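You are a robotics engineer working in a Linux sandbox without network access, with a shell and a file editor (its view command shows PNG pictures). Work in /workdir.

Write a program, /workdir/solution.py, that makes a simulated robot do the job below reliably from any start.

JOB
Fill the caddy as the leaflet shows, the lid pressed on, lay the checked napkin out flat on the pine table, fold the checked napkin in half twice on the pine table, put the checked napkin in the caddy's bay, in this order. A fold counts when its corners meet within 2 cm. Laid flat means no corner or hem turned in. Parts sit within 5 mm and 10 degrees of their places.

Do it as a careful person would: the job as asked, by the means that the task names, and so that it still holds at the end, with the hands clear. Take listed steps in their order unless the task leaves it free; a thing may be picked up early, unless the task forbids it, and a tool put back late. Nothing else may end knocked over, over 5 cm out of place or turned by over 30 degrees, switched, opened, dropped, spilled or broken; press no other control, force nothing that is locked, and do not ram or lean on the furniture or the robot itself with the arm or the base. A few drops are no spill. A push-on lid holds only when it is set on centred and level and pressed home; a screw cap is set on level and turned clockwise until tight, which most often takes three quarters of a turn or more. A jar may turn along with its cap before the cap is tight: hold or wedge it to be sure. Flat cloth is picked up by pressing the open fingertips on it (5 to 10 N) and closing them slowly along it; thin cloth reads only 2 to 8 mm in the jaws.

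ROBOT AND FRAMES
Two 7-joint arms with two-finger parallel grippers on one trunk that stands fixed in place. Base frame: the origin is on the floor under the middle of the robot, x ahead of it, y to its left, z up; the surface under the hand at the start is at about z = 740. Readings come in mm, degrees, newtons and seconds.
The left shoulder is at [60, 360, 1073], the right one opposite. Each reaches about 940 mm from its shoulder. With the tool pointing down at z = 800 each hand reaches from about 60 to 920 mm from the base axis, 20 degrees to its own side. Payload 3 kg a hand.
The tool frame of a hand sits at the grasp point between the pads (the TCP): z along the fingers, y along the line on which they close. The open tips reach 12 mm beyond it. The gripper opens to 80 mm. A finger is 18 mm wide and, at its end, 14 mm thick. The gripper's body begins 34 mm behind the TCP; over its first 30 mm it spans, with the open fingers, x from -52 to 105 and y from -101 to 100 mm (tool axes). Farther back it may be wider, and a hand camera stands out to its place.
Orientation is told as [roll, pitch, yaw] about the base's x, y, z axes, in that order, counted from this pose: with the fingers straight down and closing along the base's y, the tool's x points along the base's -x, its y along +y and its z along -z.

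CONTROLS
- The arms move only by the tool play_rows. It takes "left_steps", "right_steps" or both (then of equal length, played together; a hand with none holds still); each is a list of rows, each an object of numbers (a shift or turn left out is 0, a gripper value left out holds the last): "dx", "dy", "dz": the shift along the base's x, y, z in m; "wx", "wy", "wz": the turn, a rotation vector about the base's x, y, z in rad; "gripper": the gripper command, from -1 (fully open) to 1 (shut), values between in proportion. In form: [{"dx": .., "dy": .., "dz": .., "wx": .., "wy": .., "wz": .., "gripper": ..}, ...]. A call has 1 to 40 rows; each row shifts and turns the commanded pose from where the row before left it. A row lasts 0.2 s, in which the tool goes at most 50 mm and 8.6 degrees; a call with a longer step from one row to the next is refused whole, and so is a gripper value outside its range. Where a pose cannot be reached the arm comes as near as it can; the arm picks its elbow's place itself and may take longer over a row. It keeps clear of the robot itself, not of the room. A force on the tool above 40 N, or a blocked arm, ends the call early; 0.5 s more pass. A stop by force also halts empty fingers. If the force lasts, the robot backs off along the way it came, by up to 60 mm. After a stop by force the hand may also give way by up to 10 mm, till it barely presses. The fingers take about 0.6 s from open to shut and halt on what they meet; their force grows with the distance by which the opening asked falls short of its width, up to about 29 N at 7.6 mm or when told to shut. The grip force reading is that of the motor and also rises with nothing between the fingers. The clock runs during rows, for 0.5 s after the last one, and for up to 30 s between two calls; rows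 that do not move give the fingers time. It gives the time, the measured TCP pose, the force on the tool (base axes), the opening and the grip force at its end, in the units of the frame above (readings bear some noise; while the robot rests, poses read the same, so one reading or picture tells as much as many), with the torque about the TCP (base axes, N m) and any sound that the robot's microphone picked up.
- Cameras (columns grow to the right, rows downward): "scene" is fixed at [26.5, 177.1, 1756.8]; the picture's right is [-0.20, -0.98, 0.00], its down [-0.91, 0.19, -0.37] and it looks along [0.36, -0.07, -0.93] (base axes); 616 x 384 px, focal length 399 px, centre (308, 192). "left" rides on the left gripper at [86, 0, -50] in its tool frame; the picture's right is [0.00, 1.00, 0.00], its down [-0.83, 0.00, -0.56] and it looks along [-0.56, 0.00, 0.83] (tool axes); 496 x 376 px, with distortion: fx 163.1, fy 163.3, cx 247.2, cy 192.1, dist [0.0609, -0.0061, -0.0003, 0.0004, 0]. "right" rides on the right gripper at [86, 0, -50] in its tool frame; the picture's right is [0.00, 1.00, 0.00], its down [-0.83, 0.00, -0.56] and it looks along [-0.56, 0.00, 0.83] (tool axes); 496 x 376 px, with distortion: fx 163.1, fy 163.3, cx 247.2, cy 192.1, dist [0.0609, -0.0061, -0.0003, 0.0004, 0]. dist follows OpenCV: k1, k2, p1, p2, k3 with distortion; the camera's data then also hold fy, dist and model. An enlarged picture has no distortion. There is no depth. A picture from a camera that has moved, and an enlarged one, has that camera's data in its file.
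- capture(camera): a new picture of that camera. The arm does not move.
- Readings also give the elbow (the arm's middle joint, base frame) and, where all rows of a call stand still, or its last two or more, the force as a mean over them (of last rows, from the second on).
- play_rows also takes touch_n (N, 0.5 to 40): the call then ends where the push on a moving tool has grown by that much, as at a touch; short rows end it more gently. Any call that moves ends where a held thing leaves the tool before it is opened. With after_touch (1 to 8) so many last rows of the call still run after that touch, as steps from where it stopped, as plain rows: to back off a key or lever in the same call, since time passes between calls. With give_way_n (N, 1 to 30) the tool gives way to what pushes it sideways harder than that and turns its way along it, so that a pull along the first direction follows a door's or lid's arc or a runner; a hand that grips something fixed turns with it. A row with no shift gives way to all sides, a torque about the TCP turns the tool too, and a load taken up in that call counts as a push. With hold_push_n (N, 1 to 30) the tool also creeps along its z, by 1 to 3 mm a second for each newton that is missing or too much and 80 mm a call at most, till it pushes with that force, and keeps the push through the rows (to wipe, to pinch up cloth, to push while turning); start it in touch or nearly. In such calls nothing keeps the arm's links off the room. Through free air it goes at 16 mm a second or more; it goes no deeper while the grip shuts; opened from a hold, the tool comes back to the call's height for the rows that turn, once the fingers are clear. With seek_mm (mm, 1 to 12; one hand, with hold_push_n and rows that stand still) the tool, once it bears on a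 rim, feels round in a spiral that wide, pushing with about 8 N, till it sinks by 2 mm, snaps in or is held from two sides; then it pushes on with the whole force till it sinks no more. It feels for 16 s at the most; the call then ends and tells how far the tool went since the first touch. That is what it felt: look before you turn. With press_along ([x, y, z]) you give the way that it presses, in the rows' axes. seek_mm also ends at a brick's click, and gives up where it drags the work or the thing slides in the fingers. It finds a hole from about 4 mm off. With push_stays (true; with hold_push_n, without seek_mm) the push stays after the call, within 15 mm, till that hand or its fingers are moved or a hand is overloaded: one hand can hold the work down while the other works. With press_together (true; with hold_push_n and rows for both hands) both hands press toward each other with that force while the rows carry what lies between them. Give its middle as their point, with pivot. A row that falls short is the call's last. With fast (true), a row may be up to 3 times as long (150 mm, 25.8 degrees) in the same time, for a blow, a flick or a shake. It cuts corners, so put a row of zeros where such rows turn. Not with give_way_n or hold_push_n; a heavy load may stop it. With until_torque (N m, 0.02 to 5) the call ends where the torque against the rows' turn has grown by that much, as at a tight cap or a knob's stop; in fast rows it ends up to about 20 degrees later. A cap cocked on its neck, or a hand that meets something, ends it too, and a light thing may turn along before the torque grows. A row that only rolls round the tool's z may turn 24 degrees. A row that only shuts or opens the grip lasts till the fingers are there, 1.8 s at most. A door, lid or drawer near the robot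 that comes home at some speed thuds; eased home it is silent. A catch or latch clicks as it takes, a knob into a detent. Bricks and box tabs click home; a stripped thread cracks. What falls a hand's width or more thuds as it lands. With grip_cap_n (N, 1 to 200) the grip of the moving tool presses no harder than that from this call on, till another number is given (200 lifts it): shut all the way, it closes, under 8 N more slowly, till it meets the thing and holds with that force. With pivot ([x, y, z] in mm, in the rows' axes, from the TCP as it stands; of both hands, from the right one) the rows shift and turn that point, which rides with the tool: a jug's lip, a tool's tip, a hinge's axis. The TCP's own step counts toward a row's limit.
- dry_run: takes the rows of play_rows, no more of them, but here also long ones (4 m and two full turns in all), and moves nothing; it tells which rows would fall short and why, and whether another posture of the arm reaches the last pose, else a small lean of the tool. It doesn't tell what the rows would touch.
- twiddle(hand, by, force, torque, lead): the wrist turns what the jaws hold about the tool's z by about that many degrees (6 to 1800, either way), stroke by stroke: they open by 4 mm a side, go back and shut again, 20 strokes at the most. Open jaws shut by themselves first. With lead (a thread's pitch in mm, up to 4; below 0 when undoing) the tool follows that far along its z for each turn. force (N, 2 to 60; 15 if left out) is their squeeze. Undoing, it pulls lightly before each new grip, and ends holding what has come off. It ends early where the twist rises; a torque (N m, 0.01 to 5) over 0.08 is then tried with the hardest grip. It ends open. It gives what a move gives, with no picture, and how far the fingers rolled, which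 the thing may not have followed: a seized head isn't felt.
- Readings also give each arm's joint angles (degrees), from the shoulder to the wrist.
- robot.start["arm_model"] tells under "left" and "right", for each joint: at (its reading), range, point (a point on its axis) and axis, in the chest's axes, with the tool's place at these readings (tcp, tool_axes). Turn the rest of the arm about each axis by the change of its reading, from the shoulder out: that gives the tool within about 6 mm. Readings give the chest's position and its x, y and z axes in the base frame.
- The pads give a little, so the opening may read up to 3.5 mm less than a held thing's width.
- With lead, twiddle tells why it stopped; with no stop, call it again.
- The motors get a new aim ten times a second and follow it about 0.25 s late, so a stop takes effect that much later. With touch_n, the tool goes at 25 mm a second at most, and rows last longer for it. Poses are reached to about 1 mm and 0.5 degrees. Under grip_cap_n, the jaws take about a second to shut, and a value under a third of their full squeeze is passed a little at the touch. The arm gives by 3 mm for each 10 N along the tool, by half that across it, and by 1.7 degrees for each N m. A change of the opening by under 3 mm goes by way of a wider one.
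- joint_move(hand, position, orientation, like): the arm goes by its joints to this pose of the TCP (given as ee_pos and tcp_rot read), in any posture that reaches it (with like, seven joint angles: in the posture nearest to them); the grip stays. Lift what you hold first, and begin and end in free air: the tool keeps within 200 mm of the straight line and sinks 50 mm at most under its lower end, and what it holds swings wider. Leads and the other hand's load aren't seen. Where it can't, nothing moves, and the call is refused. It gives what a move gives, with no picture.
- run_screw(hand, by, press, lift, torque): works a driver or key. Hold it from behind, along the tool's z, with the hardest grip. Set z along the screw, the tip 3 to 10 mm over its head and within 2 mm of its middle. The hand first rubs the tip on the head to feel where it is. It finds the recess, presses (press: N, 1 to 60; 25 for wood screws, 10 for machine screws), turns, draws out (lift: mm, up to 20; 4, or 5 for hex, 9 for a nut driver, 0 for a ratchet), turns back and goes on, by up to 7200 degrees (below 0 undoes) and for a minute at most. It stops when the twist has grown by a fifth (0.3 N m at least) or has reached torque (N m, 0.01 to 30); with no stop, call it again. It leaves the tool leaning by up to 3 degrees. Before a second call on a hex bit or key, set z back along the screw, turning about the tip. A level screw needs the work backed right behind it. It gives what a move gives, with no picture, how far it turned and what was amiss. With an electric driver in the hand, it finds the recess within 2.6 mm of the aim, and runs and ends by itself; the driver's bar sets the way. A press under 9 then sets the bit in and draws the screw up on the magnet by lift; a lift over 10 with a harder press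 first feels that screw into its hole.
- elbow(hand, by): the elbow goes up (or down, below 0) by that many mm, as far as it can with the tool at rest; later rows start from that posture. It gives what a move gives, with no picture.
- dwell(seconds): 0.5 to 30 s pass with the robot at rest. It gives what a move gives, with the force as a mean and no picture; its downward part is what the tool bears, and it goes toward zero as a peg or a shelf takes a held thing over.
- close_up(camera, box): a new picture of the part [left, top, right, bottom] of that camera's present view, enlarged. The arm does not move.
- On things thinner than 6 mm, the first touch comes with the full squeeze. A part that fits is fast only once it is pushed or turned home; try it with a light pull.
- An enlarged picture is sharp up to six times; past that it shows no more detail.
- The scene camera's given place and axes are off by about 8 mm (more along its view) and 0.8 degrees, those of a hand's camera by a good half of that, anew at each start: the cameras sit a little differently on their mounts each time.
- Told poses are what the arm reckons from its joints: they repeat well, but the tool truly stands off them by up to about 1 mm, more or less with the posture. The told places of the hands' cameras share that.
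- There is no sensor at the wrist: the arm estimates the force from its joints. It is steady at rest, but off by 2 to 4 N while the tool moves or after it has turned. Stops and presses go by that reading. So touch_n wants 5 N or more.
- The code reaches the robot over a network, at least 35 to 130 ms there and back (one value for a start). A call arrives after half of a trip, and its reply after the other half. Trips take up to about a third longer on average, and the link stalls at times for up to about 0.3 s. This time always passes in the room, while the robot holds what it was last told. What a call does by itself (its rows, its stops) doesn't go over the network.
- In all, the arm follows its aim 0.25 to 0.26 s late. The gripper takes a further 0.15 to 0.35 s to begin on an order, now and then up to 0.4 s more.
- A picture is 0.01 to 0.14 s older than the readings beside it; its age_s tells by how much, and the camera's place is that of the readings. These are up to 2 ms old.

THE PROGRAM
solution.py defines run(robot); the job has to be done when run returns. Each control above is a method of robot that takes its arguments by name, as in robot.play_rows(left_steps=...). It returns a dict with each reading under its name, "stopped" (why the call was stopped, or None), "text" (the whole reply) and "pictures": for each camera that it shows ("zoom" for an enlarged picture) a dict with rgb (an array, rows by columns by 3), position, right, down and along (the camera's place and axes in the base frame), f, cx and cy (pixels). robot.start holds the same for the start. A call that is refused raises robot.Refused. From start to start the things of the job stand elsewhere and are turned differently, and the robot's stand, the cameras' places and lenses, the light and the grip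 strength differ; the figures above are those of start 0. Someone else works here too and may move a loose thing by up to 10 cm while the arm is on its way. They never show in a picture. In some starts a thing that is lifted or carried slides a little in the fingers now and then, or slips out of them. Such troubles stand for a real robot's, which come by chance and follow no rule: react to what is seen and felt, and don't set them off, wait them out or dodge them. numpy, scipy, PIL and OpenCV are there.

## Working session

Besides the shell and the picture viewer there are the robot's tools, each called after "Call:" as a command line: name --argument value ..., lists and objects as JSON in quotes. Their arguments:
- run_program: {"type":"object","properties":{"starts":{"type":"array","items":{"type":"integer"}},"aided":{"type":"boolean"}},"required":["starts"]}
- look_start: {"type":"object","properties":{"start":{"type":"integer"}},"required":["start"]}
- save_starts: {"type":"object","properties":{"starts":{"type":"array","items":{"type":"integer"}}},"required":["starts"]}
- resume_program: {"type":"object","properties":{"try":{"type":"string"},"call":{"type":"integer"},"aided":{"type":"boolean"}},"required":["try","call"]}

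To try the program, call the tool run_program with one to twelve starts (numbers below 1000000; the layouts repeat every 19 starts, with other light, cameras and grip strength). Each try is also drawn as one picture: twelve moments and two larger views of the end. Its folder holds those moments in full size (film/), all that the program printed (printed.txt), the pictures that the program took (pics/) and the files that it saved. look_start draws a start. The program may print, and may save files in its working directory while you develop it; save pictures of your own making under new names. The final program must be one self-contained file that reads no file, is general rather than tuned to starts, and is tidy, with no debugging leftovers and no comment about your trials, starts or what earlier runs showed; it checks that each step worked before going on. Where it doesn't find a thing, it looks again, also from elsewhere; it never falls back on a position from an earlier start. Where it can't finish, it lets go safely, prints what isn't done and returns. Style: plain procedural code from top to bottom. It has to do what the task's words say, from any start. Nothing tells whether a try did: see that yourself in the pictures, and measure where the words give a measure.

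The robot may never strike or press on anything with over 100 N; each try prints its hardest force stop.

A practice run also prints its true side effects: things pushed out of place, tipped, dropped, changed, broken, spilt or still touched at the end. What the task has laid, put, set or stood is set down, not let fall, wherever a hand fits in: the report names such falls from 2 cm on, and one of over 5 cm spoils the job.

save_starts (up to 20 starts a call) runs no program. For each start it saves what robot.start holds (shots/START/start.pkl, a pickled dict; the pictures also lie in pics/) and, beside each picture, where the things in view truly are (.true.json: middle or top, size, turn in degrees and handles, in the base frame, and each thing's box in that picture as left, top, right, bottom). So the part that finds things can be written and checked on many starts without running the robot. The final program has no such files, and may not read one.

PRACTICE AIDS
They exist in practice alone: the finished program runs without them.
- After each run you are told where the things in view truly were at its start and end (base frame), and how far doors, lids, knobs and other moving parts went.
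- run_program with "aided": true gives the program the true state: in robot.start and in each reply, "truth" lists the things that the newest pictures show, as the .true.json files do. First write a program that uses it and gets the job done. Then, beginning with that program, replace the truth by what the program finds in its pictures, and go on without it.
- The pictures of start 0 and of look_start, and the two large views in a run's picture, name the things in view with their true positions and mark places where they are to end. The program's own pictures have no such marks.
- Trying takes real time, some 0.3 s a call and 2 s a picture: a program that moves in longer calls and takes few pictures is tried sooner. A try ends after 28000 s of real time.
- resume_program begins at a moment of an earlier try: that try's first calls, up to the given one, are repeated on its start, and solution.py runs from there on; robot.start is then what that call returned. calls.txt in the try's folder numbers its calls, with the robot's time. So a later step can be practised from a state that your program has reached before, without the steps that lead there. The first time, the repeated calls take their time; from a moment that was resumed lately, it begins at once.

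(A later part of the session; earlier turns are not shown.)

```bash
cd /workdir; cat f/10_base.py f/20_motion.py f/70_cloth_vis.py
```

```text
"""Fill the supper caddy, then spread the checked napkin, fold it twice and lay it in the caddy's bay."""
import itertools

import cv2
import numpy as np
from scipy.optimize import least_squares
from scipy.spatial.transform import Rotation

# Lengths are in mm and angles in degrees, in the base frame.
TABLE = 740.0
UP = np.array([0.0, 0.0, 1.0])
FINGERS_DOWN = np.diag([-1.0, 1.0, -1.0])
CAMERA_ON_TOOL = np.array([86.0, 0.0, -50.0])
SHOULDER = {'left': np.array([60.0, 360.0]), 'right': np.array([60.0, -360.0])}
HANDS = ('left', 'right')
SIDE = {'left': 1, 'right': -1}

# What the program has learnt so far: the last reading, the cameras' mounts, the caddy's place and so on.
state = {}


# ---------------------------------------------------------------- geometry

def unit(v):
    return np.asarray(v, float) / np.linalg.norm(v)


def heading(v):
    return float(np.degrees(np.arctan2(v[1], v[0])))


def toward(angle):
    return np.array([np.cos(np.radians(angle)), np.sin(np.radians(angle))])


def wrap(angle, period=360.0):
    return (angle + period / 2) % period - period / 2


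def off_points(points, point):
    return np.linalg.norm(points - point, axis=-1)


def at_height(points, z):
    points = np.asarray(points, float)[..., :2]
    return np.concatenate([points, np.broadcast_to(z, points.shape[:-1])[..., None]], -1)


def turn(axis, angle):
    return Rotation.from_rotvec(unit(axis) * np.radians(angle)).as_matrix()


def tool(yaw=0.0, pitch=0.0, roll=0.0):
    return Rotation.from_euler('xyz', [roll, pitch, yaw], degrees=True).as_matrix() @ FINGERS_DOWN


# ---------------------------------------------------------------- moving

class GiveUp(Exception):
    """A step of the job cannot be finished."""


def call(control, **arguments):
    reply = getattr(state['robot'], control)(**arguments)
    if 'left_ee_pos' in reply:
        state['reading'] = reply
    note(control, reply)  #D
    return reply


def try_call(control, **arguments):
    """Like call, but gives None if the robot refuses."""
    try:
        return call(control, **arguments)
    except state['robot'].Refused:
        log('   refused', control, __import__('sys').exc_info()[1])  #D
        return None


def position(hand):
    return np.array(state['reading'][hand + '_ee_pos'], float)


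def orientation(hand):
    return tool(*state['reading'][hand + '_tcp_rot'][::-1])


def opening(hand):
    return state['reading'][hand + '_finger_gap']


def bearing(hand, point):
    """The direction from the hand's shoulder to a point: the yaw at which its wrist is at ease there."""
    return heading(np.asarray(point)[:2] - SHOULDER[hand])


def row(shift=(0, 0, 0), spin=(0, 0, 0), gap=None):
    values = dict(zip(('dx', 'dy', 'dz', 'wx', 'wy', 'wz'), map(float, [*np.divide(shift, 1000), *spin])))
    return values if gap is None else dict(values, gripper=float(np.clip(1 - gap / 40, -1, 1)))


def rows_through(legs, step, spin):
    """Rows for each hand. A leg maps hands to (place, orientation, gap); what is left out or None stays."""
    hands = sorted({hand for leg in legs for hand in leg})
    poses = {hand: (position(hand), orientation(hand)) for hand in hands}
    rows = {hand: [] for hand in hands}
    for leg in legs:
        changes = {}
        for hand in hands:
            place, turned, gap = (*leg.get(hand, ()), None, None, None)[:3]
            place = poses[hand][0] if place is None else np.asarray(place, float)
            turned = poses[hand][1] if turned is None else turned
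            changes[hand] = (place - poses[hand][0], Rotation.from_matrix(turned @ poses[hand][1].T).as_rotvec(), gap)
            poses[hand] = (place, turned)
        count = max(max(np.linalg.norm(shift) / step, np.degrees(np.linalg.norm(twist)) / spin)
                    for shift, twist, _ in changes.values())
        count = max(1, int(np.ceil(count)))
        for hand, (shift, twist, gap) in changes.items():
            rows[hand] += [row(shift / count, twist / count, gap)] * count
    return rows, poses


def go(legs, step=45.0, spin=8.4, **options):
    """Move through the legs; tells whether the hands arrived."""
    rows, poses = rows_through(legs, step, spin)
    for first in range(0, max(map(len, rows.values())), 40):
        if call('play_rows', **{hand + '_steps': rows[hand][first:first + 40] for hand in rows}, **options)['stopped']:
            return False
    return all(np.linalg.norm(position(hand) - place) < 8 and np.trace(turned @ orientation(hand).T) > 2.99
               for hand, (place, turned) in poses.items())


def move(hand, place=None, turned=None, gap=None, **options):
    return go([{hand: (place, turned, gap)}], **options)


def in_reach(legs):
    """Whether a dry run gets through these legs."""
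    rows, _ = rows_through(legs, 400.0, 60.0)
    reply = try_call('dry_run', **{hand + '_steps': steps for hand, steps in rows.items()})
    return reply is not None and not any('fall short' in key for key in reply)


def wrist_roll(hand, point, turned):
    """How far the wrist is rolled from the middle of its range."""
    return wrap(heading(turned[:, 1]) - 90 - bearing(hand, point) + 45 * SIDE[hand])


def reach_strain(hand, place, turned):
    """How far the wrist would be from where the arm holds it with ease; 0 well within reach."""
    wrist = place - 210 * turned[:, 2]
    stretch = np.linalg.norm(wrist - at_height(SHOULDER[hand], 1073.0))
    other = np.linalg.norm(wrist[:2] - SHOULDER[hand] * [1, -1])
    return max(0, 330 - stretch, stretch - 770, 250 - other) + 3 * max(0, abs(wrist_roll(hand, wrist, turned)) - 135)


def way_to(hand, place, turned, gap=None, clear=TABLE + 110):
    """Legs to a pose: up to a clear height, across with the wrist turning the way that it can, and down."""
    here, now = position(hand), orientation(hand)
    legs = [{hand: (at_height(here, clear),)}] if here[2] < clear - 5 else []
    start, end = at_height(here, max(here[2], clear)), at_height(place, max(place[2], clear))
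    yaws = [wrist_roll(hand, point, axes) + bearing(hand, point) - 45 * SIDE[hand] for point, axes in ((here, now), (place, turned))]
    if abs(yaws[1] - yaws[0]) > 120:
        legs.append({hand: ((start + end) / 2, tool(np.mean(yaws)))})
    legs.append({hand: (end, turned, gap)})
    return legs + ([{hand: (place,)}] if end[2] > place[2] else [])


def set_gap(hands, gap):
    call('play_rows', **{hand + '_steps': [row(gap=gap), row()] for hand in hands})


def raise_elbow(hand):
    """Bring the elbow back up if it has drifted to one side."""
    wrist = position(hand) - 210 * orientation(hand)[:, 2]
    if abs((state['reading'][hand + '_elbow'][:2] - SHOULDER[hand]) @ toward(bearing(hand, wrist) + 90)) > 90:
        log('   elbow', hand, np.array(state['reading'][hand + '_joint angles']).round(), state['reading'][hand + '_elbow'])  #D
        try_call('elbow', hand=hand, by=400)


def travel(hand, place, turned, gap=None, clear=TABLE + 110):
    """Bring the hand to a pose in free air, by its joints where the straight way fails; tells whether it is there."""
    if not go(way_to(hand, place, turned, gap, clear)):
        move(hand, at_height(position(hand), max(position(hand)[2], clear + 100)))
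        easy = [-SIDE[hand] * bearing(hand, place), 10, 0, 115, 0, 55, SIDE[hand] * wrist_roll(hand, place, turned) - 45]
        log('   joint move', hand, place)  #D
        if not (try_call('joint_move', hand=hand, position=list(at_height(place, max(place[2], clear + 100))), like=easy,
                        orientation=list(Rotation.from_matrix(turned @ FINGERS_DOWN).as_euler('xyz', degrees=True)))
                and move(hand, place, turned, gap)):
            return False
    raise_elbow(hand)
    return True


def persist(legs, **options):
    """Like go, but goes on to the last leg where the arm has fallen short of it without meeting anything."""
    arrived = go(legs, **options)
    for _ in range(3):
        if not arrived and not state['reading']['stopped']:
            arrived = go(legs[-1:], **options)
    return arrived


def park(hand):
    place = np.array([400.0, 540.0 * SIDE[hand], 1050.0])
    if np.linalg.norm(position(hand) - place) > 20:
        travel(hand, place, tool(10 * SIDE[hand]), 80, clear=TABLE + 160)


def make_room_for(hand):
    park('left' if hand == 'right' else 'right')


# ---------------------------------------------------------------- finding the napkin

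NAPKIN = 320.0
CHECK = NAPKIN / 14
CLOTH_TOP = TABLE + 1.5


def disc(radius):
    return cv2.getStructuringElement(cv2.MORPH_ELLIPSE, (2 * radius + 1, 2 * radius + 1))


def napkin_map(view, middle, half, raised=0.0, in_bay=False):
    """The napkin as seen from above, in cells of 1 mm, or None: its mask, its outline and how red it is."""
    low = np.round(middle[:2]) - half
    grid = floor_grid(low, low + 2 * half, 1.0)
    pixels = project(view, at_height(grid, CLOTH_TOP + raised))
    colour, seen = sample(view, pixels)
    for z in (TABLE + 30,) if in_bay else (TABLE, TABLE + 30, TABLE + 70):
        local = to_frame(on_plane(view, pixels, z), state['caddy'])
        if in_bay:
            seen &= np.abs(local - BAY).max(-1) < 125
        else:
            seen &= (np.abs(local) - CADDY_HALF).max(-1) > 2 if z < TABLE + 50 else np.abs(local - WELLS['chili'][:2]).max(-1) > 22
    red, yellow = tints(colour)
    checks = cv2.morphologyEx((seen & (red - yellow > 0.45)).astype(np.uint8), cv2.MORPH_OPEN, disc(1))
    around = seen & (cv2.dilate(checks, disc(22)) == 0) & (cv2.dilate(checks, disc(50)) > 0)
    within = (cv2.morphologyEx(checks, cv2.MORPH_CLOSE, disc(10)) > 0) & (cv2.dilate(checks, disc(2)) == 0)
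    if within.sum() < 60 or around.sum() < 300:
        return None
    pale = yellow < (np.median(yellow[around]) + np.median(yellow[within])) / 2
    mask = seen & (pale | (red - yellow > 0.3)) & (cv2.dilate(checks, disc(24)) > 0)
    mask = cv2.morphologyEx(cv2.morphologyEx(mask.astype(np.uint8), cv2.MORPH_CLOSE, disc(1)), cv2.MORPH_OPEN, disc(2))
    outline = max(cv2.findContours(mask, cv2.RETR_EXTERNAL, cv2.CHAIN_APPROX_NONE)[0], key=cv2.contourArea)
    mask = cv2.drawContours(np.zeros_like(mask), [outline], -1, 1, -1)
    free = cv2.erode(seen.astype(np.uint8), disc(3), borderValue=0)[outline[:, 0, 1], outline[:, 0, 0]] > 0
    return {'low': low, 'mask': mask.astype(np.float32), 'outline': outline[:, 0, ::-1] + low, 'free': free, 'redness': red,
            'middle': grid[mask > 0].mean(0), 'share': cv2.contourArea(outline) / NAPKIN ** 2}


def map_values(cloth, layer, points):
    cells = (points - cloth['low'])[..., ::-1].astype(np.float32)
    return cv2.remap(cloth[layer], cells.reshape(len(cells), -1, 2), None, cv2.INTER_LINEAR).reshape(points.shape[:-1])


def corner_scores(cloth, frames):
    """How much each frame (x, y, turn of the diagonal, skew, two stretches) looks like a true corner, from 0 to 1.

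    A true corner has two straight hems, and checks that begin at them. Also tells whether they begin with a red
    stripe, going along the clockwise hem and along the other."""
    ways = [frames[:, 4 + k, None] * toward(frames[:, 2] + side * (45 + frames[:, 3])).T for k, side in enumerate((-1, 1))]

    def values(layer, spots):
        return map_values(cloth, layer, frames[:, None, :2] + spots[:, :1] * ways[0][:, None] + spots[:, 1:] * ways[1][:, None])

    squares = floor_grid((0, 0), (4, 4), 1).reshape(-1, 2)
    squares = np.repeat(squares[squares.sum(1) < 5], 4, 0)
    redness = values('redness', (squares + np.resize([[0.25, 0.25], [0.25, 0.75], [0.75, 0.25], [0.75, 0.75]], squares.shape)) * CHECK / 2)
    redness = (redness - redness.mean(1, keepdims=True)) / (redness.std(1, keepdims=True) + 0.02)
    stripes = np.array([[0, 0], [0, 1], [1, 0], [1, 1]])
    dyed = ((squares + stripes[:, None]) % 2).sum(-1)
    pattern = np.array([0.0, 0.2, 1.0])[dyed]
    pattern = (pattern - pattern.mean(1, keepdims=True)) / pattern.std(1, keepdims=True)
    match = redness @ pattern.T / len(squares)
    along = np.arange(3.0, 40.0, 3.0)
    hem = lambda off: np.concatenate([np.c_[along, 0 * along + off], np.c_[0 * along + off, along]])
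    edges = (values('mask', hem(2.5)) - values('mask', hem(-2.5))).reshape(len(frames), 2, -1).mean(2)
    return np.maximum(match.max(1), 0) * np.sqrt(np.maximum(edges, 0).prod(1)), stripes[match.argmax(1)]


def fit_corner(cloth, tip, inward):
    random = np.random.default_rng(1)
    mean, spread = np.array([*tip, inward, 0, 1, 1]), np.array([4, 4, 8, 4, 0.05, 0.05])
    for _ in range(9):
        frames = mean + spread * random.normal(size=(250, 6))
        scores, _ = corner_scores(cloth, frames)
        scores -= 0.0005 * frames[:, 3] ** 2 + 2 * ((frames[:, 4:] - 1) ** 2).sum(1)
        best = frames[np.argsort(-scores)[:20]]
        mean, spread = best.mean(0), 0.3 * spread + 0.8 * best.std(0)
    score, dyed = corner_scores(cloth, mean[None])
    return {'tip': mean[:2], 'inward': mean[2], 'score': score[0], 'dyed': dyed[0], 'frame': mean}


def outline_corners(cloth):
    """The outline's sharp bends, each fitted as a corner, the truest first."""
    points, arm = cloth['outline'].astype(float), 22
    ahead, behind = np.roll(points, -arm, 0) - points, np.roll(points, arm, 0) - points
    ahead, behind = (way / np.maximum(np.linalg.norm(way, axis=1, keepdims=True), 1) for way in (ahead, behind))
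    inward = ahead + behind
    sharp = (ahead * behind).sum(1) - 2 * (map_values(cloth, 'mask', (points + 6 * inward)[:, None])[:, 0] < 0.5)
    corners = []
    while sharp.max() > -0.72 and len(corners) < 12:
        best = np.argmax(sharp)
        corners.append(fit_corner(cloth, points[best] - 2 * unit(inward[best]), heading(inward[best])))
        sharp[np.linalg.norm(points - points[best], axis=1) < 22] = -2
    return sorted(corners, key=lambda corner: -corner['score'])


def four_sides(cloth):
    """Corners of the straight-sided figure that the outline follows: near right, near left, far left, far right."""
    points = cloth['outline'].astype(np.float32)
    centre, _, angle = cv2.minAreaRect(points)
    local = (points - centre) @ np.array([toward(wrap(angle, 90)), toward(wrap(angle, 90) + 90)]).T
    local /= np.abs(local).max(0)
    lines = []
    for axis, sign in ((1, -1), (0, -1), (1, 1), (0, 1)):
        side = points[sign * local[:, axis] > 1.15 * np.abs(local[:, 1 - axis])]
        dx, dy, x, y = cv2.fitLine(side if len(side) > 1 else points, cv2.DIST_L1, 0, 0.01, 0.01).ravel()
        lines.append([-dy, dx, dx * y - dy * x])
    lines = np.array(lines, float)
    return np.array([np.linalg.lstsq(lines[[k, k - 3], :2], lines[[k, k - 3], 2], rcond=None)[0] for k in range(4)])


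def side_lengths(corners):
    """Near, left, far and right."""
    return np.linalg.norm(corners - np.roll(corners, -1, 0), axis=1)


def off_outline(cloth, points):
    """How far each of these points is from the cloth's outline."""
    return np.linalg.norm(np.asarray(points)[:, None] - cloth['outline'], axis=-1).min(1)


def unevenness(cloth, corners):
    """How far the outline strays from the straight sides between these corners."""
    return off_outline(cloth, np.linspace(corners, np.roll(corners, -1, 0), 30).reshape(-1, 2)).max()


def weave_evenness(cloth, corners):
    """How evenly the checks run between these corners: near 1 on one smooth layer, near 0 where a flap lies on top."""
    width, length = side_lengths(corners).reshape(2, 2).mean(0)
    shares = floor_grid((14, 14), (max(length, 60) - 14, max(width, 60) - 14), 1.0) / (length, width)
    near, far = (corners[right] + shares[..., 1:] * (corners[left] - corners[right]) for right, left in ((0, 1), (3, 2)))
    redness = map_values(cloth, 'redness', near + shares[..., :1] * (far - near))
    least = 1.0
    for steps in np.indices(redness.shape):
        waves = [cv2.blur((redness - redness.mean()) * wave(2 * np.pi * steps / CHECK), (23, 23)) for wave in (np.cos, np.sin)]
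        strength = np.hypot(*waves)[11:-11, 11:-11]
        least = min(least, strength.min() / (np.median(strength) + 1e-6))
    return least
```

```bash
cd /workdir; sed -n '/^def press_on/,/^def withdraw/p;/^def edge_grips/,/^# ---/p;/^def fold(/,/^def slide_to/p;/^def strip_place/,/^def fold_twice/p' /tmp/f_backup_1640/80_napkin.py; cat fs.py
```

```text
def press_on(grips, gap):
    """Set the fingertips down on the cloth; gives the heights at which the hands then aim, or None."""
    if not persist([{hand: (at_height(point, TABLE + height), turned, gap) for hand, (point, turned) in grips.items()}
                    for height in (45, 24, 24, 24, 24)], step=20):
        return None
    aims = {hand: PRESS_HEIGHT + 3 - press_depth(hand) for hand in grips}
    go([{hand: (at_height(point, aims[hand]),) for hand, (point, _) in grips.items()}] + [dict.fromkeys(grips, ())] * 3, step=3)
    for _ in range(4):
        if state['reading']['stopped']:
            aims = {hand: position(hand)[2] for hand in grips}
        changes = {hand: position(hand)[2] - press_depth(hand) - aims[hand] for hand in grips}
        log('   press', *changes.values())  #D
        if all(-0.4 < change < 0.8 for change in changes.values()):
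            break
        call('play_rows', **{hand + '_steps': [row(changes[hand] * UP)] + [row()] * 3 for hand in grips})
        aims = {hand: aims[hand] + changes[hand] for hand in grips}
    return aims if max(aims.values()) < PRESS_HEIGHT + 20 else None


def pinch(grips, gap, creep=None):
    """Press the open fingertips on the cloth, shut them slowly and lift a little; tells whether all hold cloth.

    A hand that is given a direction to creep in goes that way as it shuts, so that its leading finger stays put."""
    aims = press_on(grips, gap)
    if aims is None:
        return False
    for hand in sorted(grips, reverse=True):
        aim = at_height(position(hand), aims[hand])
        for width in np.linspace(gap, 0, int(gap // 7) + 1)[1:]:
            for _ in range(3):
                target = at_height(grips[hand][0] + (creep[hand] * (gap - width) / 2 if creep else 0), aim[2])
                if not call('play_rows', **{hand + '_steps': [row(target - aim), row(gap=width)]})['stopped']:
                    aim = target
                    break
                call('play_rows', **{hand + '_steps': [row(-0.6 * press_depth(hand) * UP)]})
                aim = position(hand)
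    go([{hand: (at_height(position(hand), max(PRESS_HEIGHT + 20, aims[hand] + 15)),) for hand in grips}], step=10)
    log('pinch', *[opening(hand) for hand in grips])  #D
    return holds_cloth(grips)


def holds_cloth(hands):
    return all(0.9 < opening(hand) < 16 for hand in hands)


def withdraw(hands):
def edge_grips(edges, bite):
    """Grips with the outer finger on the table; edges maps hands to (point, inward direction, yaw).

    A hand at the end of its reach leans outward, about the line on which its fingers close."""
    grips = {}
    for hand, (point, inward, yaw) in edges.items():
        lean = np.clip((np.linalg.norm(point - SHOULDER[hand]) - 775) / 2.5, 0, 15)
        turned = turn(at_height(toward(heading(inward) + 90), 0), -2) @ tool(yaw, -lean)
        grips[hand] = (point + (bite / 2 - 6) * inward - 12 * turned[:2, 2], turned)
    return grips


def hover_at_edges(cloth, edges, bite, radius):
    """Bring the hands over the edges; tells whether the napkin still lies there."""
    return hover(edge_grips(edges, bite)) and all(lies_still(hand, cloth, edges[hand][0], radius, 14) for hand in edges)


def pinch_edges(edges, bite):
    return pinch(edge_grips(edges, bite), bite + 12, creep={hand: edges[hand][1] for hand in edges})


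# ---------------------------------------------------------------- laying the napkin out
def fold(cloth, layers):
    """Carry the near corners, so many layers thick, over onto the far ones; tells whether they were taken.

    The napkin is first drawn nearer, for reach. The fingers trail as they land, let go early and stroke the hem flat."""
    square = four_sides(cloth)
    near, far = {'left': square[1], 'right': square[0]}, {'left': square[2], 'right': square[3]}
    along = unit(sum(far.values()) - sum(near.values()))
    leftward, drawn = toward(heading(along) + 90), 70 * along
    bite, insets = (22, {'left': -11, 'right': 11}) if layers == 1 else (34, {'left': -18, 'right': 13})

    def edges():
        return {hand: (near[hand] + insets[hand] * leftward, along, heading(along) - 90 * SIDE[hand]) for hand in HANDS}

    def leg(share, height, most_lean=20, beyond=0):
        poses = {}
        for hand in HANDS:
            tips = starts[hand] + share * (ends[hand] - starts[hand]) + beyond * along
            lean = lean_in_reach(hand, tips, along, most_lean)
            turned = turn(at_height(leftward, 0), lean) @ tool(heading(along) - 90 * SIDE[hand])
            poses[hand] = (at_height(tips - 12 * turned[:2, 2], TABLE + height), turned)
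        return poses

    taken = hover_at_edges(cloth, edges(), bite, 50)
    if taken:
        near = {hand: corner_by_hems(hand, near[hand], np.array([along, -SIDE[hand] * leftward])) for hand in HANDS}
    if not taken or not pinch_edges(edges(), bite):
        release(HANDS)
        return False
    starts = {hand: near[hand] + insets[hand] * leftward + bite * along - drawn for hand in HANDS}
    ends = {hand: starts[hand] + (NAPKIN - 2 * bite) * along for hand in HANDS}
    persist([leg(0, 28)], step=12)
    peek('drawn')  #D
    persist([leg(0.1, 64), leg(0.4, 122), leg(0.65, 115), leg(0.87, 78)], step=20)
    far = {hand: corner_by_hems(hand, far[hand] - 0.9 * drawn, np.array([-along, -SIDE[hand] * leftward])) for hand in HANDS}
    cloth_log('aimed')  #D
    aside = np.mean([(far[hand] - near[hand]) @ leftward for hand in HANDS[layers - 1:]])
    ends = {hand: starts[hand] + ((far[hand] - starts[hand]) @ along - bite) * along + aside * leftward for hand in HANDS}
    persist([leg(1, 38)], step=15)
    peek('landed')  #D
    set_gap(HANDS, 24)
    go([leg(1, 28, 8, 25), leg(1, 22 + layers, -8, bite + 30)], step=12)
    withdraw(HANDS)
    state['napkin'] = sum(far.values()) / 2 - NAPKIN / 4 * along
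    return True


def slide_to(cloth, layers, facing, place, goal):
def strip_place():
    """Where the middle of the once folded napkin is to lie, with its ends as the near and the far one."""
    y = work_corner()[1]
    inner_reach = np.sqrt(max(0, 303 ** 2 - (y + NAPKIN / 2 - 15 - SHOULDER['left'][1]) ** 2))
    return np.array([max(state['near'] + 10, SHOULDER['left'][0] + inner_reach - 10), y]) + (NAPKIN / 2, NAPKIN / 4)


def fold_twice(cloth):
import sys,glob,re,numpy as np
# fold statistics: corner offsets at each look after FLAT
for d in sorted(glob.glob('runs/'+sys.argv[1]+'*')):
    L=open(d+'/log.txt').read().split('\n'); print('==',d[5:],*[l.split()[0]+':'+l.split()[1] for l in L if re.search(r'FILLED|FLAT|DONE|GIVEUP',l)])
    on=False
    for i,l in enumerate(L):
        if 'FLAT' in l: on=True
        if 'corners' in l: on=False
        if not on: continue
        m=re.search(r'TRUE (\w+) (\[\[.*\]\])',l)
        if ' pinch ' in l: print('     ',l.strip(),end='')
        if m and m.group(1) in('look','bay','landed','stroked','pressed'):
            c=np.array(eval(m.group(2)),float); D=np.linalg.norm(c[:,None]-c,axis=-1)
            q=next((x for x in L[i:i+6] if 'QUAD' in x),'') if m.group(1) in('look','bay') else ''
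            q=' '.join(q.split()[3:]).replace('.0,',',').replace('.0]',']')
            if D.max()<120: s='max %d '%D.max()+str((c-c.mean(0)).round().astype(int).tolist()).replace(' ','')
            else:
                s=' '.join('%d-%d:%s'%(a,b,str((c[a]-c[b]).astype(int).tolist()).replace(' ','')) for a in range(4) for b in range(a) if D[a,b]<100)
            print('\n  ',l.split()[0],m.group(1),s,'|',q,end='')
    print()
```

```bash
cd /workdir; python3 fs.py 065; echo; python3 fs.py 048; echo; python3 fs.py 062; ls runs | tail -30
```

```text
== 065_start115 25.1:FILLED 129.3:FLAT 177.6:GIVEUP
      155.7 pinch 1.6 2.0 edge 344
   163.3 landed 2-1:[19,-5,-39] 3-0:[25,12,-24] | 
   166.4 stroked 2-1:[-4,-6,-2] 3-0:[29,9,-3] | 
   168.7 pressed 2-1:[-3,-5,-3] 3-0:[28,9,-5] | 
   177.6 look 2-1:[30,-4,-29] 3-0:[29,9,-4] | [328,145,329,159] [2,1,1,8] 8.28 0.49 weave 0.09
== 065_start117 24.7:FILLED 345.7:GIVEUP

== 065_start120 27.1:FILLED 133.6:FLAT 247.7:GIVEUP
      162.6 pinch 1.2 1.6 edge 342
   170.6 landed 2-1:[21,1,-25] 3-0:[37,11,-24] | 
   173.8 stroked 2-1:[2,1,-2] 3-0:[-3,10,-4] | 
   176.2 pressed 2-1:[2,0,-1] 3-0:[-3,8,0] | 
   185.4 look 2-1:[3,1,-4] 3-0:[-3,8,-3] | [327,161,320,161] [4,4,4,0] 4.55 0.51 weave 0.88
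   205.2 look 2-1:[1,-3,-4] 3-0:[8,4,-3] | [160,321,161,324] [1,2,1,5] 4.62 0.51 weave 0.87      224.8 pinch 8.2 2.3 flat 303
   232.9 landed max 55 [[1,-12,-19],[-7,14,28],[-12,-6,12],[19,5,-20]] | 
   236.4 stroked max 28 [[-11,-4,-1],[14,-2,-1],[-11,-8,4],[7,13,-1]] | 
   238.8 pressed max 28 [[-10,-4,-2],[14,-2,0],[-11,-8,2],[8,14,0]] | 
   247.7 look max 30 [[-10,-4,-1],[14,-2,-1],[-12,-8,3],[8,14,-1]] | [161,169,163,168] [5,4,16,4] 15.8 0.26 weave 0.66
== 065_start123 25.7:FILLED 187.9:FLAT 306.8:GIVEUP
      214.9 pinch 1.8 1.6 edge 336
   222.9 landed 1-0:[-14,-9,37] 3-2:[25,-4,-9] | 
   225.8 stroked 1-0:[2,-7,1] 3-2:[11,2,1] | 
   228.1 pressed 1-0:[2,-7,1] 3-2:[11,1,-1] | 
   239.2 look 1-0:[2,-8,1] 3-2:[12,2,-1] | [325,161,326,161] [1,1,6,3] 5.93 0.51 weave 0.87
   262.6 look 1-0:[-8,-1,1] 3-2:[2,-12,0] | [161,322,160,326] [2,0,0,6] 5.97 0.51 weave 0.87      283.8 pinch 2.3 7.1 flat 301
   291.6 landed 1-0:[-8,-2,1] 2-0:[-31,11,43] 2-1:[-23,13,42] | 
   294.7 stroked 1-0:[-8,-2,1] 2-0:[7,12,10] 2-1:[15,14,9] | 
   297.0 pressed 1-0:[-8,-1,1] 2-0:[9,12,3] 2-1:[17,13,2] | 
   306.8 look 1-0:[-7,-2,1] 2-0:[9,11,8] 2-1:[16,13,7] | [164,154,155,164] [2,2,2,9] 9.07 0.25 weave 0.0
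== 065_start124 25.7:FILLED 336.3:GIVEUP

== 065_start129 23.7:FILLED 121.5:FLAT 170.0:GIVEUP
      148.0 pinch 1.5 1.7 edge 357
   155.5 landed 2-1:[-25,9,28] 3-0:[-18,-5,30] | 
   158.6 stroked 2-1:[10,15,8] 3-0:[-29,-3,7] | 
   160.9 pressed 2-1:[11,14,1] 3-0:[-30,-3,4] | 
   170.0 look 2-1:[-27,9,25] 3-0:[-30,-4,7] | [319,149,319,140] [2,1,5,1] 4.72 0.45 weave 0.04
== 065_start130 27.3:FILLED 141.4:FLAT 319.1:GIVEUP
      169.9 pinch 1.8 1.6 edge 344
   177.9 landed 2-1:[-8,-1,19] 3-0:[-31,-22,15] | 
   181.3 stroked 2-1:[-8,-6,1] 3-0:[-10,-21,-1] | 
   183.6 pressed 2-1:[-9,-6,1] 3-0:[-12,-20,0] | 
   192.9 look 2-1:[-8,-6,0] 3-0:[-11,-19,7] | [328,159,325,163] [3,2,1,5] 5.46 0.51 weave 0.88
   215.2 look 2-1:[-8,9,0] 3-0:[-21,10,7] | [164,325,159,331] [7,0,1,3] 6.96 0.52 weave 0.8      246.1 pinch 8.6 2.5 flat 300
   254.2 landed max 45 [[22,-6,-15],[-12,1,15],[-14,3,10],[2,3,-9]] | 
   258.1 stroked max 24 [[9,-7,-3],[-3,-5,-3],[7,12,8],[-13,1,-2]] | 
   260.4 pressed max 28 [[8,-8,-2],[-3,-6,-2],[10,12,5],[-15,2,-2]] | 
   269.6 look max 26 [[8,-6,-4],[-3,-6,0],[9,12,6],[-14,1,-2]] | [164,160,158,169] [2,5,4,11] 11.05 0.26 weave 0.85
   295.4 look max 27 [[8,7,-3],[6,-4,1],[-11,11,6],[-3,-14,-3]] | [161,160,171,161] [5,4,12,1] 11.67 0.26 weave 0.83      307.2 pinch 2.7 flat 463
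   319.1 bay max 27 [[1,15,-5],[14,-8,2],[-11,3,7],[-3,-10,-3]] | 
== 065_start132 26.4:FILLED 114.7:FLAT 164.2:GIVEUP
      141.5 pinch 2.0 1.8 edge 325
   149.7 landed 2-1:[-22,5,29] 3-0:[-25,-9,21] | 
   152.9 stroked 2-1:[22,11,0] 3-0:[-31,-1,2] | 
   155.2 pressed 2-1:[21,7,5] 3-0:[-31,-1,3] | 
   164.2 look 2-1:[21,11,0] 3-0:[-31,-1,3] | [328,152,314,142] [2,3,3,1] 20.15 0.47 weave 0.48
== 065_start134 27.9:FILLED 118.5:FLAT 287.2:GIVEUP
      146.1 pinch 1.7 1.7 edge 347
   154.1 landed 2-1:[21,-16,-31] 3-0:[17,6,-13] | 
   157.3 stroked 2-1:[3,-8,-1] 3-0:[7,3,2] | 
   159.6 pressed 2-1:[3,-8,-1] 3-0:[9,3,2] | 
   169.2 look 2-1:[3,-8,-1] 3-0:[7,3,3] | [325,161,320,162] [0,1,1,0] 4.0 0.51 weave 0.75
   190.0 look 2-1:[-7,-7,-1] 3-0:[4,-6,2] | [164,323,161,327] [3,1,0,1] 3.08 0.52 weave 0.86      210.9 pinch 2.5 6.5 flat 298
   220.1 landed max 48 [[16,-1,-13],[-16,2,21],[-18,6,3],[19,-8,-11]] | 
   223.3 stroked max 22 [[-3,-4,-4],[4,6,5],[-1,10,3],[-1,-11,-4]] | 
   225.7 pressed max 22 [[-4,-4,-1],[6,6,0],[-1,10,2],[-2,-12,-2]] | 
   235.7 look max 20 [[-3,-4,-4],[5,6,3],[-1,8,4],[-1,-11,-4]] | [163,159,165,165] [2,3,3,9] 8.81 0.26 weave 0.64
   260.3 look max 18 [[4,-3,-4],[-6,5,2],[-7,-1,4],[10,-2,-4]] | [160,161,165,160] [2,2,8,2] 8.48 0.26 weave 0.59      271.7 pinch 2.5 flat 453
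   287.2 bay max 19 [[3,2,-4],[-9,1,5],[-3,-6,3],[8,3,-4]] | 
== 065_start136 29.3:FILLED 343.8:GIVEUP

== 065_start139 26.5:FILLED 192.5:FLAT 308.8:GIVEUP
      218.7 pinch 1.6 1.9 edge 345
   226.1 landed 1-0:[10,19,-41] 3-2:[-25,8,21] | 
   229.3 stroked 1-0:[-9,12,0] 3-2:[-18,6,5] | 
   231.6 pressed 1-0:[-9,11,-2] 3-2:[-19,7,0] | 
   242.4 look 1-0:[-8,11,0] 3-2:[-17,4,9] | [328,164,326,161] [1,6,9,6] 8.66 0.51 weave 0.9
   266.1 look 1-0:[11,9,0] 3-2:[3,18,10] | [161,327,164,331] [7,0,4,9] 9.08 0.52 weave 0.82      286.5 pinch 7.4 2.2 flat 299
   294.3 landed max 50 [[7,-10,-18],[19,-2,-18],[-13,-2,16],[-12,14,20]] | 
   297.5 stroked max 26 [[-6,-7,-1],[5,2,-1],[-8,-8,4],[9,12,-1]] | 
   299.8 pressed max 24 [[-7,-6,0],[4,4,-1],[-9,-6,1],[12,8,0]] | 
   308.8 look max 28 [[-6,-6,-2],[5,4,-2],[-10,-8,4],[11,10,0]] | [164,161,160,170] [3,2,3,14] 14.13 0.26 weave 0.72
== 065_start149 25.0:FILLED 344.0:GIVEUP


== 048_start76 216.8:FILLED 311.7:FLAT 794.8:GIVEUP
      340.0 pinch 1.6 1.9
   347.7 landed 2-1:[-24,5,34] 3-0:[-18,-10,44] | 
   363.8 look 2-1:[-30,2,12] 3-0:[-30,-12,27] | [329,162,319,148] [2,5,7,0] 7.18 0.49 weave 0.38
   368.7 bay 2-1:[-30,2,12] 3-0:[-30,-12,27] | 
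   371.2 look 2-1:[-30,2,12] 3-0:[-30,-12,27] |       393.4 pinch 1.9
   406.9 look 2-0:[-52,37,-1] | 
== 048_start78 186.5:FILLED 632.8:FLAT 818.2:DONE
      667.3 pinch 1.7 1.7
   675.1 landed 2-1:[15,-5,-36] 3-0:[10,-12,-22] | 
   688.7 look 2-1:[1,-3,-5] 3-0:[1,-8,1] | [328,160,327,159] [1,2,1,1] 2.82 0.51 weave 0.81
   707.8 look 2-1:[-3,-2,-5] 3-0:[-8,-2,1] | [163,327,158,330] [3,0,1,3] 3.34 0.51 weave 0.83      740.9 pinch 2.3 7.6
   750.0 landed max 44 [[17,0,-14],[-13,5,18],[-14,-2,8],[9,-2,-12]] | 
   762.2 look max 14 [[4,0,-3],[7,3,2],[-7,-1,4],[-4,-2,-2]] | [161,161,157,163] [2,3,2,1] 2.8 0.25 weave 0.77
   787.6 look max 14 [[-1,4,-3],[-3,7,1],[1,-7,4],[2,-4,-3]] | [160,153,166,162] [2,1,0,2] 4.32 0.25 weave 0.85      808.8 pinch 2.1
   818.2 bay max 40 [[-2,8,-2],[-6,10,2],[11,-26,6],[-3,8,-4]] | [160,167,170,151] [2,2,9,1] 8.76 0.26 weave 0.22
== 048_start81 197.6:FILLED 424.8:FLAT 623.2:DONE
      460.0 pinch 1.6 1.6
   468.2 landed 2-1:[20,-5,-19] 3-0:[18,-5,-35] | 
   480.8 look 2-1:[-1,-1,-3] 3-0:[-1,-4,-1] | [330,160,323,159] [4,2,1,1] 3.62 0.51 weave 0.88
   500.1 look 2-1:[-2,0,-3] 3-0:[-3,1,0] | [160,324,160,325] [1,1,1,1] 2.34 0.51 weave 0.89      544.9 pinch 3.1 2.3
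   554.4 landed max 48 [[17,-4,-16],[-14,6,20],[-16,0,13],[13,-3,-17]] | 
   567.1 look max 11 [[-2,0,-2],[6,3,0],[0,-4,3],[-4,1,-2]] | [160,163,160,163] [1,1,3,5] 5.11 0.25 weave 0.93
   591.0 look max 11 [[0,-2,-2],[-3,6,0],[3,0,4],[-1,-5,-2]] | [165,161,162,160] [1,7,4,0] 7.07 0.25 weave 0.92      613.6 pinch 5.9
   623.2 bay max 24 [[0,7,0],[-2,3,4],[6,-17,-3],[-2,6,-1]] | [159,172,164,154] [1,4,10,1] 10.36 0.25 weave 0.34
== 048_start83 213.8:FILLED 313.3:FLAT 794.4:FLAT 980.9:DONE
      345.9 pinch 0.0 2.0
   357.1 look  | [317,327,322,312] [1,2,4,0] 4.41 1.0 weave 0.78      396.7 pinch 2.4 2.4
   405.6 landed 2-1:[-23,5,39] 3-0:[-20,-6,20] | 
   419.0 look 2-1:[13,2,5] 3-0:[3,-4,11] | [325,164,323,158] [0,4,1,0] 3.91 0.51 weave 0.9
   441.7 look 2-1:[0,-13,5] 3-0:[-5,-2,11] | [161,321,164,328] [2,1,3,2] 3.14 0.51 weave 0.86      476.9 pinch 2.4 2.0
   485.4 landed 2-0:[-34,-14,31] 3-0:[-5,-4,9] 3-2:[29,10,-22] | 
   503.8 look 2-0:[60,15,11] 3-0:[-1,-4,6] 3-2:[-61,-19,-5] | [167,178,157,189] [9,1,4,2] 9.39 0.29 weave 0.01
   510.1 bay 2-0:[60,15,11] 3-0:[-1,-4,6] 3-2:[-61,-19,-5] | 
   512.3 look 2-0:[60,15,11] 3-0:[-1,-4,6] 3-2:[-61,-19,-5] |       538.0 pinch 2.0
   551.7 look 2-0:[-41,62,18] 3-0:[35,81,8] 3-2:[76,19,-10] |       826.9 pinch 1.6 10.0
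   835.0 landed 1-0:[-24,-13,25] 3-2:[26,4,-31] | 
   848.7 look 1-0:[-13,-14,9] 3-2:[8,6,1] | [327,159,320,159] [2,3,0,1] 3.59 0.51 weave 0.84
   868.8 look 1-0:[-15,13,9] 3-2:[6,-9,1] | [161,322,159,322] [1,0,1,0] 4.0 0.5 weave 0.86      911.5 pinch 2.4 2.8
   919.0 landed max 55 [[20,-8,-24],[2,2,-15],[-10,6,21],[-10,0,18]] | 
   931.9 look max 21 [[6,-5,-6],[-11,6,0],[8,2,0],[-2,-3,6]] | [161,160,158,162] [1,3,2,7] 6.9 0.25 weave 0.67
   955.2 look max 21 [[6,6,-5],[-6,-11,1],[-2,8,-1],[3,-3,6]] | [160,157,164,163] [2,1,5,2] 5.46 0.25 weave 0.86      971.2 pinch 7.2
   980.9 bay max 21 [[5,5,-4],[-7,-12,-1],[-1,8,2],[3,-1,4]] | [160,159,163,162] [2,3,5,1] 5.12 0.25 weave 0.81
== 048_start85 204.8:FILLED 482.2:FLAT 669.9:DONE
      518.8 pinch 1.8 1.8
   526.5 landed 2-1:[23,-12,-22] 3-0:[20,-1,-37] | 
   538.3 look 2-1:[7,-10,-11] 3-0:[0,-2,-4] | [329,160,324,161] [2,2,1,2] 2.28 0.51 weave 0.88
   557.6 look 2-1:[-10,-7,-10] 3-0:[-3,0,-4] | [161,323,159,328] [2,1,0,1] 2.55 0.51 weave 0.9      596.6 pinch 9.6 2.1
   604.1 landed max 50 [[15,-6,-17],[-13,12,20],[-14,-2,17],[13,-4,-20]] | 
   615.5 look max 16 [[4,-2,-3],[3,5,-2],[-8,-2,8],[2,0,-3]] | [163,160,159,166] [2,2,3,6] 5.84 0.26 weave 0.89
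   638.8 look max 16 [[2,4,-3],[-4,3,-2],[2,-8,8],[0,2,-3]] | [161,160,166,163] [1,1,6,2] 6.39 0.26 weave 0.9      660.3 pinch 2.1
   669.9 bay max 30 [[2,8,-2],[-7,4,-1],[4,-20,8],[0,8,-4]] | [159,164,170,155] [1,1,5,1] 5.25 0.26 weave 0.7
== 048_start86 497.7:FILLED 666.7:FLAT 847.7:DONE
      700.7 pinch 1.5 1.7
   708.7 landed 2-1:[20,0,-24] 3-0:[17,-3,-30] | 
   720.6 look 2-1:[2,0,-1] 3-0:[1,-2,-1] | [328,161,326,160] [3,3,1,4] 3.77 0.51 weave 0.88
   740.2 look 2-1:[1,-3,0] 3-0:[0,-1,-1] | [162,325,162,330] [5,1,2,3] 4.87 0.52 weave 0.84      774.8 pinch 2.7 2.3
   782.6 landed max 50 [[13,-4,-19],[-11,6,24],[-15,1,14],[12,-4,-19]] | 
   795.3 look max 14 [[3,0,-1],[3,4,2],[-9,-4,2],[3,0,-2]] | [162,160,161,160] [1,1,4,6] 5.94 0.25 weave 0.87
   819.8 look max 13 [[0,2,-2],[-4,4,2],[4,-8,2],[0,2,-2]] | [161,162,163,162] [1,2,7,1] 7.12 0.26 weave 0.85      838.0 pinch 2.5
   847.7 bay max 25 [[-1,4,0],[-6,4,4],[8,-16,-2],[-2,6,-1]] | [159,168,167,157] [2,0,11,1] 11.25 0.26 weave 0.85
== 048_start87 195.0:FILLED 472.7:FLAT 654.0:DONE
      509.2 pinch 1.6 1.7
   516.8 landed 2-1:[21,-2,-21] 3-0:[18,-8,-29] | 
   528.7 look 2-1:[11,0,-6] 3-0:[7,-9,1] | [326,161,324,155] [3,1,7,8] 7.81 0.5 weave 0.87
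   548.9 look 2-1:[-1,-11,-6] 3-0:[-8,-8,0] | [156,324,161,331] [9,2,1,10] 10.03 0.5 weave 0.78      586.5 pinch 2.6 2.2
   594.0 landed max 45 [[18,-1,-15],[-13,8,17],[-14,-1,14],[8,-7,-15]] | 
   605.9 look max 14 [[6,2,-2],[2,6,-1],[-6,-4,2],[-2,-4,0]] | [160,161,157,164] [3,1,6,9] 9.11 0.25 weave 0.79
   628.9 look max 14 [[-2,7,-1],[-6,3,-1],[4,-6,2],[4,-3,0]] | [162,159,164,158] [1,6,10,1] 9.51 0.25 weave 0.85      644.8 pinch 2.3
   654.0 bay max 17 [[0,6,1],[-8,2,0],[6,-10,0],[2,2,0]] | [161,162,165,156] [2,2,7,0] 6.53 0.25 weave 0.66
== 048_start88 194.1:FILLED 670.9:GIVEUP

== 048_start89 178.7:FILLED 549.7:FLAT 757.1:DONE
      594.6 pinch 2.1 1.8
   602.6 landed 1-0:[18,-2,-35] 3-2:[-19,10,30] | 
   618.1 look 1-0:[2,-1,0] 3-2:[-1,7,5] | [326,161,320,159] [2,3,3,1] 3.5 0.5 weave 0.9
   639.5 look 1-0:[-1,-2,0] 3-2:[7,4,3] | [158,322,159,321] [3,2,1,3] 3.11 0.5 weave 0.87      681.4 pinch 2.1 8.5
   689.3 landed max 47 [[18,0,-14],[17,-2,-14],[-14,-1,12],[-20,2,14]] | 
   702.4 look max 12 [[-2,3,-5],[-4,0,-5],[1,-3,6],[4,1,4]] | [163,160,161,162] [2,1,9,2] 8.53 0.25 weave 0.53
   727.2 look max 13 [[-3,-2,-5],[0,-4,-5],[4,1,6],[0,4,4]] | [163,163,163,163] [1,9,1,1] 9.38 0.26 weave 0.55      747.0 pinch 2.5
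   757.1 bay max 23 [[-4,4,-5],[-2,3,-5],[10,-12,4],[-4,4,7]] | [161,173,165,156] [1,3,11,0] 10.57 0.26 weave 0.71
== 048_start91 229.8:FILLED 455.9:GIVEUP

== 048_start92 212.5:GIVEUP

== 048_start94 211.2:FILLED 704.5:FLAT 1086.0:GIVEUP
      740.4 pinch 1.9 1.9
   748.2 landed 2-1:[-25,0,37] 3-0:[-22,-11,36] | 
   762.2 look 2-1:[-12,0,3] 3-0:[-12,-8,4] | [331,162,323,162] [2,1,1,1] 4.23 0.52 weave 0.86
   784.3 look 2-1:[0,12,3] 3-0:[-6,13,4] | [164,328,165,327] [2,1,0,3] 4.89 0.53 weave 0.82      831.8 pinch 2.6 8.9
   839.4 landed 2-0:[-39,5,37] 3-0:[-7,14,3] 3-2:[32,9,-34] | 
   851.5 look 2-0:[11,11,11] 3-0:[-6,14,1] 3-2:[-17,3,-10] | [163,165,159,165] [2,4,7,8] 8.08 0.26 weave 0.01
   856.5 bay 2-0:[11,11,11] 3-0:[-6,14,1] 3-2:[-17,3,-10] | 
   858.6 look 2-0:[11,11,11] 3-0:[-6,14,1] 3-2:[-17,3,-10] |       883.6 pinch 2.2
   902.4 look 2-1:[77,-12,-26] 3-0:[42,33,0] | 

== 062_start101 190.2:FILLED 350.2:FLAT 503.5:DONE
      372.3 pinch 1.7 1.7
   380.3 landed 2-1:[-20,2,32] 3-0:[-17,8,26] | 
   393.0 look 2-1:[7,1,9] 3-0:[-6,6,5] | [323,159,320,163] [7,2,2,2] 7.41 0.51 weave 0.82
   414.6 look 2-1:[2,-7,8] 3-0:[6,6,5] | [162,321,157,322] [1,4,1,5] 4.68 0.5 weave 0.88      435.5 pinch 4.0 2.6
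   443.1 landed max 48 [[10,0,-18],[-18,2,5],[-7,-7,27],[16,5,-13]] | 
   455.8 look max 18 [[-2,2,-4],[-4,0,11],[2,-8,-4],[5,6,-4]] | [158,163,166,160] [2,0,9,1] 8.59 0.25 weave 0.82
   482.0 look max 18 [[-1,-3,-4],[0,-4,11],[8,2,-4],[-6,4,-4]] | [164,168,161,157] [0,10,1,2] 9.79 0.26 weave 0.91      494.0 pinch 3.0
   503.5 bay max 18 [[-3,1,-5],[1,-6,11],[7,1,-2],[-5,4,-3]] | [160,164,160,155] [4,6,1,3] 6.08 0.25 weave 0.83
== 062_start103 200.0:FILLED 270.0:FLAT 902.1:GIVEUP
      311.5 pinch 0.0 2.0
   321.6 look  | [324,321,321,317] [3,0,7,1] 6.8 1.0 weave 0.7      351.5 pinch 0.0 1.8
   362.0 look  | [325,322,321,318] [4,1,7,0] 7.22 1.0 weave 0.72      402.6 pinch 0.0 1.8
   413.2 look  | 
   418.5 bay  | 
   421.6 look  |       438.2 pinch 2.0
   451.8 look 2-0:[-13,25,8] 3-0:[-7,-50,3] 3-2:[6,-75,-5] | 
== 062_start105 409.0:GIVEUP

== 062_start107 290.5:GIVEUP

== 062_start109 171.9:FILLED 901.4:GIVEUP

== 062_start110 221.6:FILLED 955.6:GIVEUP

== 062_start111 185.7:FILLED 900.4:GIVEUP

== 062_start112 217.4:FILLED 933.2:GIVEUP

== 062_start95 193.8:FILLED 927.9:GIVEUP

== 062_start96 205.5:FILLED 821.4:GIVEUP

== 062_start98 192.6:FILLED 910.7:GIVEUP

== 062_start99 181.8:FILLED 562.5:GIVEUP

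063_start190
063_start209
063_start38
063_start57
063_start76
063_start95
064_start0
064_start114
064_start133
064_start152
064_start171
064_start19
064_start190
064_start209
064_start38
064_start57
064_start76
064_start95
065_start115
065_start117
065_start120
065_start123
065_start124
065_start129
065_start130
065_start132
065_start134
065_start136
065_start139
065_start149
```

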